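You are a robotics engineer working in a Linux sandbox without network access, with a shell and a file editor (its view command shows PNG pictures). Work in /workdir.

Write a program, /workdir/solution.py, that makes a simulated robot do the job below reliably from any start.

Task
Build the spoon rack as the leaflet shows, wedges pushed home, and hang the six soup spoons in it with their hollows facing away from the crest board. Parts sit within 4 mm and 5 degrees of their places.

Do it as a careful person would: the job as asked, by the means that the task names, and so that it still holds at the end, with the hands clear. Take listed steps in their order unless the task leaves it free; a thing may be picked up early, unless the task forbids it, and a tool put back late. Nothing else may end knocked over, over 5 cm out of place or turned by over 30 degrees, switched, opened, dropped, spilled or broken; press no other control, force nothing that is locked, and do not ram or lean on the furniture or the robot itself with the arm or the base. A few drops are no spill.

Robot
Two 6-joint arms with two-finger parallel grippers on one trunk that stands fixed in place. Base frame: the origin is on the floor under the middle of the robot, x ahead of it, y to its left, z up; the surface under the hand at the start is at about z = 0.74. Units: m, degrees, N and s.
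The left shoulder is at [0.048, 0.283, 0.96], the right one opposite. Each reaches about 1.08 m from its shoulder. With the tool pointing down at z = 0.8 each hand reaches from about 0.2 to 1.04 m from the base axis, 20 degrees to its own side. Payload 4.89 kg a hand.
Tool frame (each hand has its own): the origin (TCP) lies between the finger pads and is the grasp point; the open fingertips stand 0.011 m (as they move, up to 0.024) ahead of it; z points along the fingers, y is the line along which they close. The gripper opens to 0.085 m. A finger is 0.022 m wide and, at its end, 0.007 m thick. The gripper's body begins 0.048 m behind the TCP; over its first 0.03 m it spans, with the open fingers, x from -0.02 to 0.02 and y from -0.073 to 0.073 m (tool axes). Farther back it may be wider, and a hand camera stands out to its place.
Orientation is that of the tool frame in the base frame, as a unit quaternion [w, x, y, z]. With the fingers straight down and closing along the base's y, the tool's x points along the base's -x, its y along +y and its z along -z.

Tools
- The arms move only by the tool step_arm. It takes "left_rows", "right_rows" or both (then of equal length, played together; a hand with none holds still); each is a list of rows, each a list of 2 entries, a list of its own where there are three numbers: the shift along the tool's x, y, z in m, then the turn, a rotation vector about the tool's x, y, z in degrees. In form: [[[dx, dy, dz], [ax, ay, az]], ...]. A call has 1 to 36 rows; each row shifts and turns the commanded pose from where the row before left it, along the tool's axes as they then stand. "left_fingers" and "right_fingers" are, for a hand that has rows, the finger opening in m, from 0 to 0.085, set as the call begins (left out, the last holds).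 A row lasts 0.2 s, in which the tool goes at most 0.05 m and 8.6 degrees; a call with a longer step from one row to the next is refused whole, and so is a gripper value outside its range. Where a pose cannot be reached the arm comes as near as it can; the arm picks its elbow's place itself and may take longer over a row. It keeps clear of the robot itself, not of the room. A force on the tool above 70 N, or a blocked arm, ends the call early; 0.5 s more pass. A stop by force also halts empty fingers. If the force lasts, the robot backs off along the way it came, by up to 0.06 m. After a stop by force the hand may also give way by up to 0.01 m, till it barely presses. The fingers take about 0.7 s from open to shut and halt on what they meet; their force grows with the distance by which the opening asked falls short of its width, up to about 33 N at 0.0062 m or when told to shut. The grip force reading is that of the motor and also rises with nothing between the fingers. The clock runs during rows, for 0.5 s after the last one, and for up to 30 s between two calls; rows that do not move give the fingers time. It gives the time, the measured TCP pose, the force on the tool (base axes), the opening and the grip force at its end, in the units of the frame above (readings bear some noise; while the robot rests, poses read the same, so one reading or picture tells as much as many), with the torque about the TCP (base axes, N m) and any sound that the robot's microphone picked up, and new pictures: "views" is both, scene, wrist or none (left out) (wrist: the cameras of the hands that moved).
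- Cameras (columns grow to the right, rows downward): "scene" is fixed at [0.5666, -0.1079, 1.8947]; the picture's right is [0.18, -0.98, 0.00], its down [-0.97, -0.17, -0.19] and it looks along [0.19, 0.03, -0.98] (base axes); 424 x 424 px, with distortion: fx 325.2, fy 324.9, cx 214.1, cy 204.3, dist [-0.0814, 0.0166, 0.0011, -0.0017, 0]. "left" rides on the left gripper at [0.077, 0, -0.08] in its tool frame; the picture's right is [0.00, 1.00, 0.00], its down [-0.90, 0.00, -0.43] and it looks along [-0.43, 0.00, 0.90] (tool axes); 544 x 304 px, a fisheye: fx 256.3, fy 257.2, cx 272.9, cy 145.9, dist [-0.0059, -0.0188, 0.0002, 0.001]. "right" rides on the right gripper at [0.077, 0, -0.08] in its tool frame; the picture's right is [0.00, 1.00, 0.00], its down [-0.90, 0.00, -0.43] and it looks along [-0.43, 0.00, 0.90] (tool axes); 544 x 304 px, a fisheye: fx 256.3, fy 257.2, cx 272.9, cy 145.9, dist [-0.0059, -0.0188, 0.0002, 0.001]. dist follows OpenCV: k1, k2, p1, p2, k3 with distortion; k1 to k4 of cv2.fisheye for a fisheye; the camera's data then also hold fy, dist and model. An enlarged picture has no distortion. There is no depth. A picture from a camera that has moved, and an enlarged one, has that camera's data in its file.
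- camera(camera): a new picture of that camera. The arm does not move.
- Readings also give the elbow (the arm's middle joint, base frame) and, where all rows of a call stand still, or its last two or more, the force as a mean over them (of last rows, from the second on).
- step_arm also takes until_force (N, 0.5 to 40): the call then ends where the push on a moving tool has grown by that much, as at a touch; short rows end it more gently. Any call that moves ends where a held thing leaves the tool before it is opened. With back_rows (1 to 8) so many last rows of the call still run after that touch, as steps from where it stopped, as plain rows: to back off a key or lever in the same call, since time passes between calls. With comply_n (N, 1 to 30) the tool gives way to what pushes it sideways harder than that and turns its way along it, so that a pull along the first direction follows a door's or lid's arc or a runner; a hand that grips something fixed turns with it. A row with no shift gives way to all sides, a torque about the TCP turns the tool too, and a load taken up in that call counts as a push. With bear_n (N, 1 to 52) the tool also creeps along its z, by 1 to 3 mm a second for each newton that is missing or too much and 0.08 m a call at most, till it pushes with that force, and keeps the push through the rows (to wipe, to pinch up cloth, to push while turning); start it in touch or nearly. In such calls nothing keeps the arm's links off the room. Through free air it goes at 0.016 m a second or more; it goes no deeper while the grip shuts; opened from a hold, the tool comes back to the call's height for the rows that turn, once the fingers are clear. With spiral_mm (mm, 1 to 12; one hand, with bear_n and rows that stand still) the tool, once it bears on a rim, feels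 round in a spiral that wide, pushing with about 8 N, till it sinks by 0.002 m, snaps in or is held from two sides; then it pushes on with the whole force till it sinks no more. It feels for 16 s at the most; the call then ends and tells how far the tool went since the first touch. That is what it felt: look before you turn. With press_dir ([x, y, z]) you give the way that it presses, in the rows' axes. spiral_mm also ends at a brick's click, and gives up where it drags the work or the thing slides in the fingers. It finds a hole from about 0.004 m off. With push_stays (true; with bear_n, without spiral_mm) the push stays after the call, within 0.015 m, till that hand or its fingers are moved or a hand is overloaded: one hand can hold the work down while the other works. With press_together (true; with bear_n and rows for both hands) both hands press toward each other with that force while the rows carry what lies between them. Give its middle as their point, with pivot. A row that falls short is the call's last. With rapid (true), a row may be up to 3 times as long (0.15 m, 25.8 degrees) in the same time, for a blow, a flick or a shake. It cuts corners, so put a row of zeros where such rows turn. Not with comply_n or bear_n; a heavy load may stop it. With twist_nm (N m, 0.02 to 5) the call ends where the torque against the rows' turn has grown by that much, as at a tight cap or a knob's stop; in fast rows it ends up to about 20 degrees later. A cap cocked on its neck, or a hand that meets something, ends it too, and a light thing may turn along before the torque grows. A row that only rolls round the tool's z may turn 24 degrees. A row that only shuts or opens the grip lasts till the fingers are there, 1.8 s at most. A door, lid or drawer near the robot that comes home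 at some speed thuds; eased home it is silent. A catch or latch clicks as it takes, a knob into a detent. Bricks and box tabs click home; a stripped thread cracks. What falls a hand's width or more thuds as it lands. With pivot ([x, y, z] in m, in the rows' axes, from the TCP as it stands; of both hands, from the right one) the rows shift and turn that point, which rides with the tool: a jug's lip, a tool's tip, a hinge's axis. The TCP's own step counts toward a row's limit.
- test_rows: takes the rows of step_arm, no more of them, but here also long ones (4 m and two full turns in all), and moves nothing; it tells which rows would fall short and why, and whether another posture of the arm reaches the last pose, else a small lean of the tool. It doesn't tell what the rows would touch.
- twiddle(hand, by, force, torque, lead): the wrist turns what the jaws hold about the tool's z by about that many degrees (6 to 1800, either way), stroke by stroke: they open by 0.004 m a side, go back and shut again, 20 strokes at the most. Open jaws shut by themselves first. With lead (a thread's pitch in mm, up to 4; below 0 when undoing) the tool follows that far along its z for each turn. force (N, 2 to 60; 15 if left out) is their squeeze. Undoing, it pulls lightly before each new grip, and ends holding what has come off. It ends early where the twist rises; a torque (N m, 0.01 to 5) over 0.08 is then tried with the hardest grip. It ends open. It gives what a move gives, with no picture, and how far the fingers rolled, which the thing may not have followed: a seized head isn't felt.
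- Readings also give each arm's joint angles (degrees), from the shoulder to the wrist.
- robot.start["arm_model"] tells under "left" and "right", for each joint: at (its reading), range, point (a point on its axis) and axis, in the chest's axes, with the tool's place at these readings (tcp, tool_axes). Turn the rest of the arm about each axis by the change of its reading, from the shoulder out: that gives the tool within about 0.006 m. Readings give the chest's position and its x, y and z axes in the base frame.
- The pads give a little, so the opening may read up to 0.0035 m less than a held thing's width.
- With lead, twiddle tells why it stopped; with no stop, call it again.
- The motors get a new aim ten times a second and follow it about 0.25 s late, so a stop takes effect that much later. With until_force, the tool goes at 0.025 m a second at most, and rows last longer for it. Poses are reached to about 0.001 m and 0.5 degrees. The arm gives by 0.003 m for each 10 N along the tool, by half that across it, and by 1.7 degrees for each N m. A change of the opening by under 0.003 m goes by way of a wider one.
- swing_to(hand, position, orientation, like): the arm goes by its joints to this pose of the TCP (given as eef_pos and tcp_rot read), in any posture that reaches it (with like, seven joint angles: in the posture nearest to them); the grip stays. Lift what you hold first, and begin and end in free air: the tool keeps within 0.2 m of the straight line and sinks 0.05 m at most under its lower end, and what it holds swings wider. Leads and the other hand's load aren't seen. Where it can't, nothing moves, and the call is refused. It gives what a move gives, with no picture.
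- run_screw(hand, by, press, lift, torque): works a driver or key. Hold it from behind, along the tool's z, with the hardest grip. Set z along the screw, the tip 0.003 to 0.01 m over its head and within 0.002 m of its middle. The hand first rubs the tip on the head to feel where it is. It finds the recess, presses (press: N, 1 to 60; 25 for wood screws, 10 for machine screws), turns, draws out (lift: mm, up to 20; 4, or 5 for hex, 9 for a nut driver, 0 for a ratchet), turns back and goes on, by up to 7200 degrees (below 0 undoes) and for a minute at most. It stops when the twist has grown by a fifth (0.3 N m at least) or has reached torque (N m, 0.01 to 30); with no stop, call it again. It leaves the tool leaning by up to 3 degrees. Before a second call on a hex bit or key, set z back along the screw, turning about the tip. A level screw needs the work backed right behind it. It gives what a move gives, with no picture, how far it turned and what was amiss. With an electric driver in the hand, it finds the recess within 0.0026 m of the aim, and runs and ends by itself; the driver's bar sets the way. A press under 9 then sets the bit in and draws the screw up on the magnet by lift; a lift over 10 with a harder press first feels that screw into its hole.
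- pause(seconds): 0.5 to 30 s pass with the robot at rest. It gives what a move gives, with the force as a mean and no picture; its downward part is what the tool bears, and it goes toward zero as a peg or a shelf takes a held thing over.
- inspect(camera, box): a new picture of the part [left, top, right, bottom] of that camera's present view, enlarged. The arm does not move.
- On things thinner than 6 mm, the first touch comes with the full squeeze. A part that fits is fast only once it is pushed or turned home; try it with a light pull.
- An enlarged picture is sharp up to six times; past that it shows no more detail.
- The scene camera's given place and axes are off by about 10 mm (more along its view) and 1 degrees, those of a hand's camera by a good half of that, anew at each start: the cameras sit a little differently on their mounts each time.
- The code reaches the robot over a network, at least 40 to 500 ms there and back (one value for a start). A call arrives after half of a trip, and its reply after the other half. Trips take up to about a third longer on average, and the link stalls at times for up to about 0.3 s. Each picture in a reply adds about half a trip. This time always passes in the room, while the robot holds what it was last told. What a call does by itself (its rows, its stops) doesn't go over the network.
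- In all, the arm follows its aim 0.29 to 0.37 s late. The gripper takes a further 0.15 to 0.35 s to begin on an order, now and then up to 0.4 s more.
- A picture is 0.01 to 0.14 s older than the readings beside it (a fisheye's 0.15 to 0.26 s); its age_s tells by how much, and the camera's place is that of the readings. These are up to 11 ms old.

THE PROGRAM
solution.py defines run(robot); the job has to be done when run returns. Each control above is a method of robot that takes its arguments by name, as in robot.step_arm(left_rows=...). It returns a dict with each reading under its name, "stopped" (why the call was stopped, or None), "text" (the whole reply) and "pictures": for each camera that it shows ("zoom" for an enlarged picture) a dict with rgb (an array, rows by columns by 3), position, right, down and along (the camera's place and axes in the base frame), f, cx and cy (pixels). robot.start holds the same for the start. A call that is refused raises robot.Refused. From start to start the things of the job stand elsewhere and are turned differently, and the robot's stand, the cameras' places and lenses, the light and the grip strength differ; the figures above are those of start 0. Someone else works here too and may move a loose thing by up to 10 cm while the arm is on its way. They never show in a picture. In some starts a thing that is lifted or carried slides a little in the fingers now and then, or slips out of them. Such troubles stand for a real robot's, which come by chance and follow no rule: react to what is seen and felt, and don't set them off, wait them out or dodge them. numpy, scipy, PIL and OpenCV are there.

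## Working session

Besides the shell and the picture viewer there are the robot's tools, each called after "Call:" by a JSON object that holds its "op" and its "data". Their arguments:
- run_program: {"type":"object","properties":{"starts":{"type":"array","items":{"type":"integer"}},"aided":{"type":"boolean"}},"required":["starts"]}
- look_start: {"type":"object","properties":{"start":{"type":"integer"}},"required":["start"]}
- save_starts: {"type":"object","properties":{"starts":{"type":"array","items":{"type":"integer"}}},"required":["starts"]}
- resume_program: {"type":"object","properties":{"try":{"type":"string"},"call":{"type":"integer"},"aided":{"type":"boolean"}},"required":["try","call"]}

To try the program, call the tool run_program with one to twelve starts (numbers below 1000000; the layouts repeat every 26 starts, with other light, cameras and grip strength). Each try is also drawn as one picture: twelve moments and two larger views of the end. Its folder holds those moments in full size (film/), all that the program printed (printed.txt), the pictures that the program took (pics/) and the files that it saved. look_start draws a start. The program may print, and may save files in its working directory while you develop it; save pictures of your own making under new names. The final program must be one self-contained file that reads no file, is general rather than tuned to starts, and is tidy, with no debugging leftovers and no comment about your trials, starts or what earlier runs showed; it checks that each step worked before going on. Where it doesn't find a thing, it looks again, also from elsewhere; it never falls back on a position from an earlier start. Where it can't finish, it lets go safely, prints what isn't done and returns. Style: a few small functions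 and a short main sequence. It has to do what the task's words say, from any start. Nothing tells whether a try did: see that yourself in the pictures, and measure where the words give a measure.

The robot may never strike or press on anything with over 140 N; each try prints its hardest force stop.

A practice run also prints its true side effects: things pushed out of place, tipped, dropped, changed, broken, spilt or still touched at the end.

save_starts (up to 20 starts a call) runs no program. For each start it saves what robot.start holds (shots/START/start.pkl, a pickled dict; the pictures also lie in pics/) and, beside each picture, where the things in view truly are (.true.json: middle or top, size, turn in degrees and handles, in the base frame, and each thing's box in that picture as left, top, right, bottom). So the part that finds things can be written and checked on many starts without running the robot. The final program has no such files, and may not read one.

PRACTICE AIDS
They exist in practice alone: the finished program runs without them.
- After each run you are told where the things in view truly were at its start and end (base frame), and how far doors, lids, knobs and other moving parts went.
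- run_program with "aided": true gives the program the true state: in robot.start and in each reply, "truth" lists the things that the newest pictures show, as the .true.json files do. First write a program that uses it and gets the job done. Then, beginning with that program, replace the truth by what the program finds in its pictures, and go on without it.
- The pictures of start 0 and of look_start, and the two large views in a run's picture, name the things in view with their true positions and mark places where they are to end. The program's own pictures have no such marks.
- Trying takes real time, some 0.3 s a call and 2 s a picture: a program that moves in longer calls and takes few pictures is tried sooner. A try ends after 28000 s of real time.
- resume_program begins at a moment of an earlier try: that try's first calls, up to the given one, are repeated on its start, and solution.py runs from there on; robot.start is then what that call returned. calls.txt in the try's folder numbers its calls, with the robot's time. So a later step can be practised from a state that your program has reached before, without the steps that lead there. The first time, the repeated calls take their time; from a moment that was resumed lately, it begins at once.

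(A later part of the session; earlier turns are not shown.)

View /workdir/tmp/a.png

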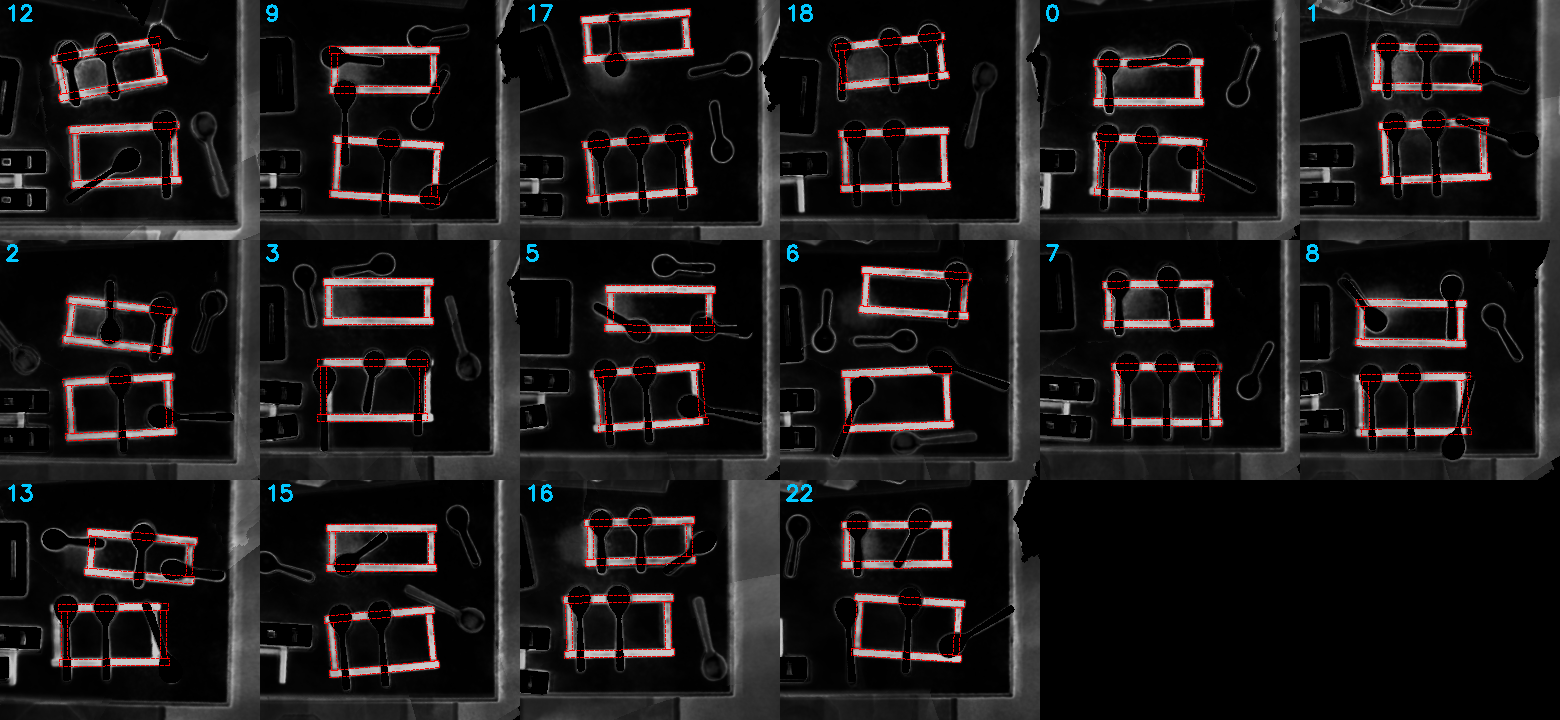

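```bash
cd /workdir; wc -l src/*.py; cat src/10_geometry.py src/20_shapes.py
```

```text
  102 src/10_geometry.py
  160 src/20_shapes.py
  250 src/30_vision.py
   79 src/40_arms.py
  205 src/50_hands.py
   31 src/55_views.py
  272 src/60_plans.py
  166 src/70_survey.py
  245 src/80_tasks.py
    9 src/90_main.py
 1519 total
"""Builds the spoon rack and hangs the six spoons in it.

Lengths are in mm and angles in degrees; a pose is a 4 x 4 matrix. The rack's frame lies in the middle of
the foot's top, with x along the foot, y towards the crest board and z up.
"""
import functools
import itertools

import cv2
import numpy as np
from numpy.linalg import inv, norm
from scipy import ndimage, optimize, spatial
from scipy.sparse import csgraph
from scipy.spatial.transform import Rotation

X, Y, Z = np.eye(3)
BENCH = 740


class Trouble(Exception):
    """A step did not work."""


# ---------------------------------------------------------------- poses

def pose(x=0, y=0, z=0, rx=0, ry=0, rz=0):
    """The pose with this origin and rotation vector."""
    result = np.eye(4)
    result[:3, :3] = Rotation.from_rotvec([rx, ry, rz], degrees=True).as_matrix()
    result[:3, 3] = x, y, z
    return result


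def frame(origin, y, z):
    """The pose with this origin and z axis whose y axis is nearest to y."""
    z = unit(z)
    x = unit(np.cross(y, z))
    result = np.eye(4)
    result[:3] = np.column_stack([x, np.cross(z, x), z, origin])
    return result


def numbers(transform):
    """The six numbers that pose() makes this transform from."""
    return np.r_[transform[:3, 3], Rotation.from_matrix(transform[:3, :3]).as_rotvec(degrees=True)]


def unit(vector):
    return vector / np.maximum(norm(vector, axis=-1, keepdims=True), 1e-9)


def heading(angle):
    return np.array([np.cos(np.radians(angle)), np.sin(np.radians(angle)), 0])


def carry(transform, points):
    return np.asarray(points) @ transform[:3, :3].T + transform[:3, 3]


def shifted(transform, shift):
    result = transform.copy()
    result[..., :3, 3] += shift
    return result


def apart(first, second):
    """Distance and angle between two poses."""
    step = numbers(inv(first) @ second)
    return norm(step[:3]), norm(step[3:])


def remoteness(first, second, weight=1):
    """How far poses lie apart, with a degree counted as 2 mm and their distance by this weight."""
    return norm((first - second)[..., :3, :] * (81, 81, 81, weight), axis=(-2, -1))


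def between(first, second, step, turn=7.5):
    """Poses along the straight way from first to second, the first left out."""
    whole = numbers(inv(first) @ second)
    count = int(max(norm(whole[:3]) / step, norm(whole[3:]) / turn) + 1 - 1e-6) or 1
    return [first @ pose(*whole * (i + 1) / count) for i in range(count)]


def levelled(transform):
    """The pose rolled about its x axis till its y axis is level."""
    across = np.cross(Z, transform[:3, 0])
    return frame(transform[:3, 3], across, np.cross(transform[:3, 0], across))


def flat(transform, height):
    """The pose laid level at this height over the bench."""
    return pose(*transform[:2, 3], BENCH + height, rz=yaw(transform))


def tilt(transform):
    return np.degrees(np.arccos(np.clip(transform[2, 2], -1, 1)))


def yaw(transform):
    return np.degrees(np.arctan2(transform[1, 0], transform[0, 0]))


# ---------------------------------------------------------------- the parts

class Field:
    """Signed distance to a region of a plane that is given as a raster."""

    def __init__(self, inside, corner, cell):
        self.corner, self.cell = np.asarray(corner, float), cell
        outer, inner = (cv2.distanceTransform(m.astype(np.uint8), cv2.DIST_L2, 0) for m in (~inside, inside))
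        self.values = np.float16(np.minimum(np.where(inside, 0.5 - inner, outer - 0.5) * cell, 2000))

    def __call__(self, points):
        x, y = ((points[..., axis] - self.corner[axis]) / self.cell for axis in (0, 1))
        row, column = (np.clip(index, 0, size - 1) for index, size in zip((y, x), self.values.shape))
        return self.values[np.int32(row + 0.5), np.int32(column + 0.5)] + np.hypot(x - column, y - row) * self.cell


def extruded(flat, across):
    """Distance to a solid, from the distances to its outline and to its faces."""
    return np.hypot(np.maximum(flat, 0), np.maximum(across, 0)) + np.minimum(np.maximum(flat, across), 0)


BOWL_SECTION = np.array([(1, 6), (0, 5), (4, -1), (10.5, -6)])
HANDLE_SECTION = np.array([(2, 3), (0, 0.8), (0.4, -4), (2.2, -6)])


class Shape:
    """A board cut to outlines (counterclockwise) with holes; plane places the outlines in the part's frame.

    A spoon has a bowl of some radius, and a rounded section.
    """

    def __init__(self, name, material, outlines, thick, holes=(), plane=pose(), bowl=0, two_ended=False):
        self.name, self.material, self.thick, self.plane, self.bowl = name, material, thick, plane, bowl
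        self.turns = [pose(), pose(rz=180)] if two_ended else [pose()]
        outlines = np.array(outlines, float)
        loops = [*outlines] + [np.array(hole, float)[::-1] for hole in holes]
        self.low, self.high = np.r_[outlines.min((0, 1)), -thick / 2], np.r_[outlines.max((0, 1)), thick / 2]
        self.centre, self.radius = carry(plane, (self.low + self.high) / 2), norm(self.high - self.low) / 2
        corner = self.low[:2] - 40
        inside = np.zeros(np.rint((self.high[:2] + 40 - corner) * 4).astype(int)[::-1], np.uint8)
        cv2.fillPoly(inside, [np.rint((loop - corner) * 64).astype(np.int32) for loop in loops], 1, shift=4)
        self.field = Field(inside > 0, corner, 0.25)
        edges = np.array([edge for loop in loops for edge in self.edges(loop)]) @ plane[:3, :3].T
        self.points, self.tangents, self.faces = edges[:, 0] + plane[:3, 3], edges[:, 1], edges[:, 2:]
        rim = np.array([np.r_[a + (b - a) * t, z] for loop in outlines for a, b in zip(loop, np.roll(loop, -1, 0))
                        for t in np.arange(0, 1, 8 / max(norm(b - a), 1e-6)) for z in (-thick / 2, thick / 2)])
        self.balls = np.c_[carry(plane, rim), np.zeros(len(rim))]

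    def section(self, x):
        """The corners of the section at the outline, from the top down: how far in each lies, and how high."""
        if not self.bowl:
            return np.array([(0, self.thick / 2), (0, -self.thick / 2)])
        share = np.interp(x / self.bowl, (0.5, 1.6), (0, 1))
        return (1 - share) * BOWL_SECTION + share * HANDLE_SECTION

    def edges(self, loop):
        """Samples of the edges of a loop: point, tangent and the normals of the two faces that meet there."""
        loop = np.c_[loop, np.zeros(len(loop))]
        for before, a, b in zip(np.roll(loop, 1, 0), loop, np.roll(loop, -1, 0)):
            along, last, count = unit(b - a), unit(a - before), int(norm(b - a) / 2.5 + (0.8 if self.bowl else -0.3))
            out = np.cross(along, Z)
            for point in a + np.outer(np.arange(count) + 0.5, b - a) / max(count, 1):
                corners = point + self.section(point[0]) @ [-out, Z]
                faces = [Z, *unit(np.cross(np.diff(corners, axis=0), along)), -Z]
                yield from zip(corners, itertools.repeat(along), faces, faces[1:])
            if along @ last < 0.8 and not self.bowl:
                for t in np.linspace(-0.3, 0.3, max(3, int(self.thick / 8))):
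                    yield a + Z * self.thick * t, Z, np.cross(last, Z), out


LIFT = 34 * Z


class Thing:
    """A shape at a pose.

    seat is its place in the rack once it is there, and lift the shift that frees it from where it is. awry tells that
    it has to be laid down and gripped anew before it can go in the rack, relays how often that was done.
    """

    def __init__(self, shape, where):
        self.shape, self.pose, self.seat, self.lift, self.awry, self.relays = shape, where, None, LIFT, False, 0

    @property
    def centre(self):
        return carry(self.pose, self.shape.centre)

    def distance(self, points):
        local = carry(inv(self.pose @ self.shape.plane), points)
        return extruded(self.shape.field(local), abs(local[..., 2]) - self.shape.thick / 2)

    def hides(self, points, eye):
        """Which points lie behind this thing as seen from the eye."""
        sight, middle = points - eye, self.centre - eye
        hidden = (middle ** 2).sum(-1) - (sight * middle).sum(-1) ** 2 / (sight ** 2).sum(-1) < self.shape.radius ** 2
        back = inv(self.pose @ self.shape.plane)
        start, ray = carry(back, points[hidden]), 1e-9 - sight[hidden] @ back[:3, :3].T
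        bounds = np.stack([self.shape.low - start, self.shape.high - start]) / ray
        enter, leave = np.maximum(bounds.min(0).max(1), 0), np.minimum(bounds.max(0).min(1), 1)
        inside = (leave - enter) * norm(ray, axis=1) > 0.5
        steps = np.linspace(enter[inside], leave[inside], 24)[..., None]
        inside[inside] = self.shape.field(start[inside] + steps * ray[inside]).min(0) < -0.4
        hidden[hidden] = inside
        return hidden


def box(width, height, x=0, y=0, corner=0):
    """Outline of a rectangle with rounded corners."""
    arcs = [(q, a) for q in range(4) for a in ((0, 30, 60, 90) if corner else (45,))]
    return [np.sign(heading(90 * q + 45)[:2]) * (width / 2 - corner, height / 2 - corner)
            + corner * heading(90 * q + a)[:2] + (x, y) for q, a in arcs]


def mirrored(half):
    """Outline from its upper half, which runs from right to left."""
    return list(half) + [(x, -y) for x, y in half[::-1] if y]


def spoon_outline(radius, stem):
    """Outline with the bowl's middle at the origin and the handle along x."""
    return [mirrored(stem + [tuple(heading(a)[:2] * (radius + 1.5 * (a > 90), radius)) for a in range(70, 180, 10)]
                     + [(-radius - 1.5, 0)])]


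def tenon(y, z):
    return [(y + 13, z), (y + 13, z + 32.5), (y + 10.5, z + 35), (y - 10.5, z + 35), (y - 13, z + 32.5), (y - 13, z)]


SPAN, LOW_Y, HIGH_Y, CREST_Y = 100, -40, 14.5, 56
FOOT = Shape("foot", "oak", [box(250, 148, corner=7)], 22, [box(10.6, 80.8, x) for x in (-SPAN, SPAN)],
             pose(z=-11), two_ended=True)
SIDE = Shape("side", "oak",
             [[(-66, 0), (-40, 0), (-40, -18.5), (-38.5, -20), (38.5, -20), (40, -18.5), (40, 0), (70, 0), (70, 190),
               (62.5, 190), (60.5, 188), (60.5, 165), (51.5, 165), (51.5, 188), (49.5, 190), (42.3, 190), (42.3, 138),
               *tenon(HIGH_Y, 138), (-15.5, 138), (-15.5, 88), *tenon(LOW_Y, 88), (-66, 88)]],
             10, [box(12, 13.5, LOW_Y, 106.3), box(12, 13.5, HIGH_Y, 156.3)], frame((0, 0, 0), Z, X))
SHELF = Shape("shelf", "oak", [box(270, 44, corner=4)], 12,
              [box(11.5, 27.3, x) for x in (-SPAN, SPAN)] + [box(20.3, 14.1, x) for x in (-55, 0, 55)], two_ended=True)
WEDGE = Shape("wedge", "walnut", [mirrored([(24, 3.9), (-24, 7)])], 12)
CREST = Shape("crest board", "oak",
              [[(-125, 0), (-108, 0), (-105.8, 2.5), (-105.8, 15), (-94.2, 15), (-94.2, 2.5), (-92, 0), (92, 0),
                (94.2, 2.5), (94.2, 15), (105.8, 15), (105.8, 2.5), (108, 0), (125, 0)]
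               + [(x, 88 - 23 * (x / 125) ** 2) for x in np.linspace(125, -125, 21)]],
              8, plane=frame((0, 0, 0), Z, -Y), two_ended=True)
LONG_SPOON = Shape("long ash spoon", "ash",
                   spoon_outline(23, [(146.5, 0), (146, 5), (143.5, 7.3), (139, 8), (115, 7.5), (75, 6), (48, 4.9),
                                      (41, 5.2), (35, 6.8), (30, 9.8), (23, 14.8), (15, 19.3)]), 12, bowl=23)
SHORT_SPOON = Shape("short cherry spoon", "cherry",
                    spoon_outline(20.5, [(102.2, 0), (101.7, 4.6), (99.5, 6.8), (95, 7.4), (75, 6.9), (50, 5.4),
                                         (37, 4.7), (31, 5.3), (27, 7.3), (23, 10.5), (19, 14), (13, 17.5)]),
                    12, bowl=20.5)
STAND = Shape("stand", "oak", [box(220, 120)], 27, plane=pose(z=-13.5), two_ended=True)
RESTS = {Shape("spoon rest", "walnut", [box(220, 14, 0, y) for y in (-gauge / 2, gauge / 2)], 14, two_ended=True):
         Shape("rest's bars", "walnut", [box(12, gauge - 14, x) for x in (-99, 99)], 6) for gauge in (79, 109.5)}
LEAFLET = Shape("leaflet", "paper", [[(-7, 0), (230, 0), (155, 249)]], 425, plane=frame((0, 0, 0), Z, -Y))
LEAFLET_HEM = Shape("leaflet's hem", "paper", [box(14, 425)], 1, two_ended=True)
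GROUPS = {STAND: [(STAND, pose()), (SIDE, pose()), (SIDE, pose(x=80)), (CREST, pose(x=-80, z=-20, rz=90))],
          LEAFLET_HEM: [(LEAFLET, pose())], **{rails: [(rails, pose()), (bars, pose(z=-4))] for rails, bars in RESTS.items()}}
```

```bash
cd /workdir; cat src/30_vision.py
```

```text
# ---------------------------------------------------------------- pictures

MOUNT = frame((77, 0, -80), (-0.903, 0, -0.43), (-0.43, 0, 0.903))
UNCALIBRATED = (9, 9, 6, 1, 1, 2)
# Logarithms of red/green, blue/green and brightness, less those of the bench top: the mean and the spread.
COLOURS = {"oak": ((0.42, -0.29, 0.1), (0.09, 0.15, 0.7)), "walnut": ((0.32, -0.01, -0.4), (0.11, 0.1, 0.5)),
           "ash": ((0.27, -0.12, 0.5), (0.08, 0.12, 0.37)), "cherry": ((0.57, -0.34, 0.1), (0.09, 0.12, 0.5)),
           "paper": ((0.17, 0.11, 0.6), (0.08, 0.08, 0.3)), "bench": ((0, 0, -0.2), (0.08, 0.09, 0.9))}


def log_colours(rgb):
    logs = np.log(cv2.GaussianBlur(rgb.astype(np.float32), (0, 0), 0.6) + 4)
    return np.stack([logs[..., 0] - logs[..., 1], logs[..., 2] - logs[..., 1], logs[..., 1]], -1)


def bench_colour(colours):
    """The median colour of the green pixels and their share."""
    red, blue, light = np.moveaxis(colours, -1, 0)
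    green = (light > 3.6) & (blue < 0.03) & (red + blue < -0.15) & (red < -0.08)
    return (np.median(colours[green], 0) if green.any() else np.array([-0.15, -0.11, 4.7])), green.mean()


class Lens:
    """What is known of a camera: the colour it gives the bench, and its error of place, turn and scale (%)."""

    def __init__(self, picture):
        self.bench, self.error, self.calibrated = bench_colour(log_colours(picture["rgb"]))[0], np.zeros(7), False


class View:
    """A picture and the place it was taken from; a hand camera's view knows its tool pose and fingers."""

    def __init__(self, picture, lens, tcp=None, fingers=np.zeros((0, 4))):
        self.picture, self.lens = picture, lens
        self.nominal = frame(np.array(picture["position"]) * 1000, picture["down"], np.array(picture["along"]))
        self.tool = self.nominal @ inv(MOUNT)
        if tcp is not None:
            self.tool[:3, 3] = tcp
            self.nominal = self.tool @ MOUNT
        self.fingers = np.c_[carry(self.tool, fingers[:, :3]), fingers[:, 3]]
        colours = log_colours(picture["rgb"])
        own, share = bench_colour(colours)
        self.colours = (colours - np.r_[lens.bench[:2], (own if share > 0.03 else lens.bench)[2]]).astype(np.float32)
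        self.levels = (picture["rgb"].astype(np.float32) / 255) ** 1.4 * 300
        self.usable = cv2.blur(picture["rgb"].max(-1), (5, 5)) > 6
        self.usable = cv2.erode(self.usable.astype(np.float32), np.ones((7, 7)), borderValue=0)
        for (column, row), ball in zip(self.pixels(self.fingers[:, :3]), self.fingers):
            radius = picture["f"] * (ball[3] + 1.5) / norm(ball[:3] - self.eye)
            if abs(column) + abs(row) < 5000:
                cv2.circle(self.usable, (int(column), int(row)), int(radius), 0, -1)

    @property
    def eye(self):
        return carry(self.nominal, self.lens.error[:3])

    def pixels(self, points, error=None):
        error, picture = self.lens.error if error is None else error, self.picture
        local = carry(inv(self.nominal @ pose(*error[:6])), points)
        flat = local[..., :2] / np.maximum(local[..., 2:], 1e-3)
        radius = norm(flat, axis=-1, keepdims=True) + 1e-9
        if picture.get("model") == "fisheye":
            angle = np.arctan(radius)
            flat = flat / radius * angle * np.polyval(np.r_[picture["dist"][::-1], 1], angle ** 2)
        elif "dist" in picture:
            k1, k2, p1, p2 = picture["dist"][:4]
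            skew = 2 * flat * (flat @ [p2, p1])[..., None] + radius ** 2 * [p2, p1]
            flat = flat * (1 + k1 * radius ** 2 + k2 * radius ** 4) + skew
        focal = np.array([picture["f"], picture.get("fy", picture["f"])]) * (1 + error[6] / 100)
        return np.clip(flat * focal + (picture["cx"], picture["cy"]), -1e4, 1e4)

    def likeness(self, material):
        """For each pixel, from 0 to 1, how like this material it looks."""
        mean, spread = np.float32(COLOURS[material])
        return np.minimum(1.4 * np.exp(-0.5 * (((self.colours - mean) / spread) ** 2).sum(-1)), 1)


def sample(image, pixels):
    """The image at a two-dimensional array of pixel positions."""
    return cv2.remap(np.asarray(image, np.float32), pixels.astype(np.float32), None, cv2.INTER_LINEAR)


def lattice(low, high, cell, height):
    columns, rows = np.meshgrid(np.arange(low[0], high[0], cell), np.arange(low[1], high[1], cell))
    return np.stack([columns, rows, np.full(columns.shape, float(height))], -1)


def plan_view(views, material, points, hiding=()):
    """The likeness to a material at these points, mostly from the nearest view, and the highest in any view.

    Both are -1 where no view shows the point.
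    """
    total, weight = np.zeros((2,) + points.shape[:2])
    highest = weight - 1
    for view in views:
        pixels, far = view.pixels(points), norm(points - view.eye, axis=-1)
        shown = (sample(view.usable, pixels) > 0.9) & (far < 800)
        for thing in hiding:
            shown[shown] = ~thing.hides(points[shown], view.eye)
        trust, likeness = shown * (300 / far) ** 6, sample(view.likeness(material), pixels)
        total, weight = total + trust * likeness, weight + trust
        highest = np.maximum(highest, np.where(shown, likeness, -1))
    return np.where(weight > 0, total / np.maximum(weight, 1e-9), -1), highest


def matches(shape, image, cell):
    """Places in a plan view where the shape's outline fits, the best first: the score up to 1, x, y and angle."""
    half = int((shape.radius + 12) / cell)
    points = lattice((-half * cell,) * 2, ((half + 0.5) * cell,) * 2, cell, 0)
    middle, image = (shape.low + shape.high) / 2, np.pad(np.where(image < 0, 0.3, image), half)
    best, angles = -1.0, 0.0
    for angle in np.arange(0, 360 / len(shape.turns), 7.5 if shape.radius < 40 else 4):
        away = shape.field(carry(pose(*middle, rz=-angle), points))
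        inside, border = away < 0, (away > 1.5) & (away < 11)
        score = cv2.matchTemplate(np.float32(image), np.float32(inside / inside.sum() - border / border.sum()), cv2.TM_CCORR)
        best, angles = np.maximum(score, best), np.where(score > best, angle, angles)
    peaks = np.argwhere((best == ndimage.maximum_filter(best, int(22 / cell))) & (best > 0.25))
    return sorted([(best[row, column], column * cell, row * cell, angles[row, column]) for row, column in peaks])[::-1]


class Edges:
    """The edges of some things that a view should show, and how the picture changes across each."""

    def __init__(self, view, things, others, reach):
        self.view, self.offsets = view, np.arange(-reach, reach + 0.1, 0.5)
        points, tangents = np.concatenate([self.facing(thing) for thing in things], 1)
        shown = sample(view.usable, view.pixels(points)[None])[0] > 0.9 if len(points) else np.zeros(0, bool)
        for other in others + [thing for thing in things if not thing.shape.bowl]:
            shown[shown] = ~other.hides(points[shown], view.eye)
        self.points, self.pixels = points[shown], view.pixels(points[shown])
        along = view.pixels(self.points + tangents[shown]) - self.pixels
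        self.normals = unit(along[:, ::-1] * (1, -1))
        self.weights = np.clip(norm(along, axis=1), 0.1, 1)
        self.slopes = np.zeros((0, len(self.offsets)))
        if shown.any():
            steps = np.arange(-reach - 0.5, reach + 0.6, 0.5)[:, None]
            across = self.pixels[:, None] + steps * self.normals[:, None]
            profile = sum(sample(view.levels, across + k * unit(along)[:, None]) for k in (-1.5, 0, 1.5)) / 3
            change = norm(profile[:, 2:] - profile[:, :-2], axis=2) * (sample(view.usable, across)[:, 1:-1] > 0.9)
            self.slopes = change / (12 + 0.06 * profile[:, 1:-1].mean(2))
            for a, b in spatial.cKDTree(self.pixels).query_pairs(2.5):
                if norm(self.points[a] - self.points[b]) > 6:
                    self.weights[[a, b]] = np.minimum(self.weights[[a, b]], 0.3)

    def facing(self, thing):
        shape = thing.shape
        towards = unit(carry(inv(thing.pose), self.view.eye) - shape.points)
        first, second = np.einsum("nfk,nk->fn", shape.faces, towards)
        chosen = first * second < 0 if shape.bowl else np.maximum(first, second) > 0.03
        return carry(thing.pose, shape.points[chosen]), shape.tangents[chosen] @ thing.pose[:3, :3].T

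    def nearest(self):
        """For each edge sample the offset of the picture's edge and how marked it is."""
        rows = np.arange(len(self.slopes))
        index = np.argmax((self.slopes * np.exp(-0.7 * (self.offsets / self.offsets[-1]) ** 2))[:, 1:-1], 1) + 1
        before, peak, after = (self.slopes[rows, index + k] for k in (-1, 0, 1))
        fine = np.clip(0.5 * (before - after) / np.minimum(before - 2 * peak + after, -1e-6), -1, 1)
        return self.offsets[index] + 0.5 * fine, np.clip((peak - 0.12) / 0.3, 0, 1) * (peak >= np.maximum(before, after))


class Fit:
    """Moves things as one piece, about and along the axes of a pivot, till their edges lie on those in the views.

    Afterwards support is the share of the edges found, seen their length in samples, and motion what was done.
    """

    def __init__(self, things, views, spread, others=(), pivot=None):
        self.things, self.views, self.spread = things, views, np.array(spread, float)
        self.others = [other for other in others if other not in things]
        self.pivot = things[0].pose @ pose(*things[0].shape.centre) if pivot is None else pivot
        self.start, self.state = [thing.pose for thing in things], np.zeros(6)
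        self.motion, self.support, self.seen = np.eye(4), 0, 0
        edges, rates = self.observe(2)
        if len(rates) < 12:
            return
        reach = np.clip(np.percentile(norm(rates * self.spread, axis=1), 80) * 2.5, 4, 60)
        self.search(*self.observe(np.ceil(reach)))
        for reach in (5, 3, 2.5, 2.5):
            self.refine(*self.observe(reach), reach / 4)

    def moved(self, state):
        return self.pivot @ pose(*state) @ inv(self.pivot)

    def place(self, state):
        self.state, self.motion = state, self.moved(state)
        for thing, start in zip(self.things, self.start):
            thing.pose = self.motion @ start

    def observe(self, reach):
        """The edges in all views, and by how many pixels each moves across itself with each of the six numbers."""
        edges = [Edges(view, self.things, self.others, reach) for view in self.views]
        steps = [self.moved(self.state + 0.1 * axis) @ inv(self.motion) for axis in np.eye(6)]
        rates = [np.stack([((e.view.pixels(carry(step, e.points)) - e.pixels) * e.normals).sum(1) * 10
                           for step in steps], 1) for e in edges]
        return edges, np.concatenate(rates)

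    def search(self, edges, rates):
        """Draws poses ever closer round those whose edges match best."""
        slopes, weights = (np.concatenate([getattr(e, name) for e in edges]) for name in ("slopes", "weights"))
        every = slice(None, None, len(slopes) // 500 + 1)
        slopes, weights, rates = slopes[every], weights[every], rates[every] * self.spread
        marks = slopes / (slopes + 0.6)
        marks = np.pad(marks - marks.mean(1, keepdims=True), ((0, 0), (1, 1))) * weights[:, None]
        width, random = marks.shape[1], np.random.default_rng(0)
        draws = random.normal(size=(4000, 6)) * 1.2
        for blur in np.geomspace(max(width / 24, 2), 1.5, 6):
            blurred = ndimage.gaussian_filter1d(marks, blur, axis=1) * blur ** 0.5
            index = np.clip(np.rint(2 * draws @ rates.T + width // 2), 0, width - 1).astype(int)
            score = blurred[np.arange(len(marks)), index].sum(1) / weights.sum() - 0.004 * (draws ** 2).sum(1)
            best = draws[np.argsort(-score)[:40]]
            pairs = best[random.integers(40, size=(3, 1500))]
            draws = np.r_[best, pairs[0] + 0.5 * (pairs[1] - pairs[2]) * random.random((1500, 1))]
        self.place(best[0] * self.spread)

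    def refine(self, edges, rates, scale):
        offsets, marked = np.concatenate([e.nearest() for e in edges], 1)
        weights, step = np.concatenate([e.weights for e in edges]), np.zeros(6)
        rates, state = rates * self.spread, self.state / np.maximum(self.spread, 1e-9)
        for _ in range(5):
            trust = weights * marked / (1 + ((offsets - rates @ step) / scale) ** 2)
            step = np.linalg.solve(rates.T * trust @ rates + np.eye(6), rates.T @ (trust * offsets) - state)
        self.place(self.state + step * self.spread)
        self.seen = weights.sum()
        self.support = (weights * marked * (abs(offsets - rates @ step) < 1.3)).sum() / max(self.seen, 8)


def calibrate(views, foot):
    """Finds the errors of the hand cameras, and the foot's pose, from views of the foot from many sides."""
    sightings, foot.pose = [], flat(foot.pose, FOOT.thick)
    for view in views:
        alone = Thing(FOOT, foot.pose)
        if Fit([alone], [view], UNCALIBRATED).support > 0.45:
            edges = Edges(view, [alone], [], 2.5)
            offsets, marked = edges.nearest()
            good = marked * edges.weights > 0.4
            found = edges.pixels + offsets[:, None] * edges.normals
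            sightings.append((view, carry(inv(alone.pose), edges.points[good]), found[good], edges.normals[good]))
    lenses = list(dict.fromkeys(view.lens for view in views))

    def misses(state):
        where, errors = foot.pose @ pose(*state[:2], rz=state[2]), state[3:].reshape(-1, 7)
        pixels = [((view.pixels(carry(where, points), errors[lenses.index(view.lens)]) - found) * normals).sum(1)
                  for view, points, found, normals in sightings]
        return np.concatenate(pixels + [(errors / (5, 5, 5, 0.6, 0.6, 0.6, 0.15)).ravel()])

    start = np.concatenate([np.zeros(3)] + [lens.error for lens in lenses])
    result = optimize.least_squares(misses, start, loss="soft_l1", f_scale=0.5)
    foot.pose = foot.pose @ pose(*result.x[:2], rz=result.x[2])
    for lens, error in zip(lenses, result.x[3:].reshape(-1, 7)):
        lens.error, lens.calibrated = error, sum(view.lens is lens for view, *_ in sightings) >= 4
    return np.median(abs(result.fun))
```

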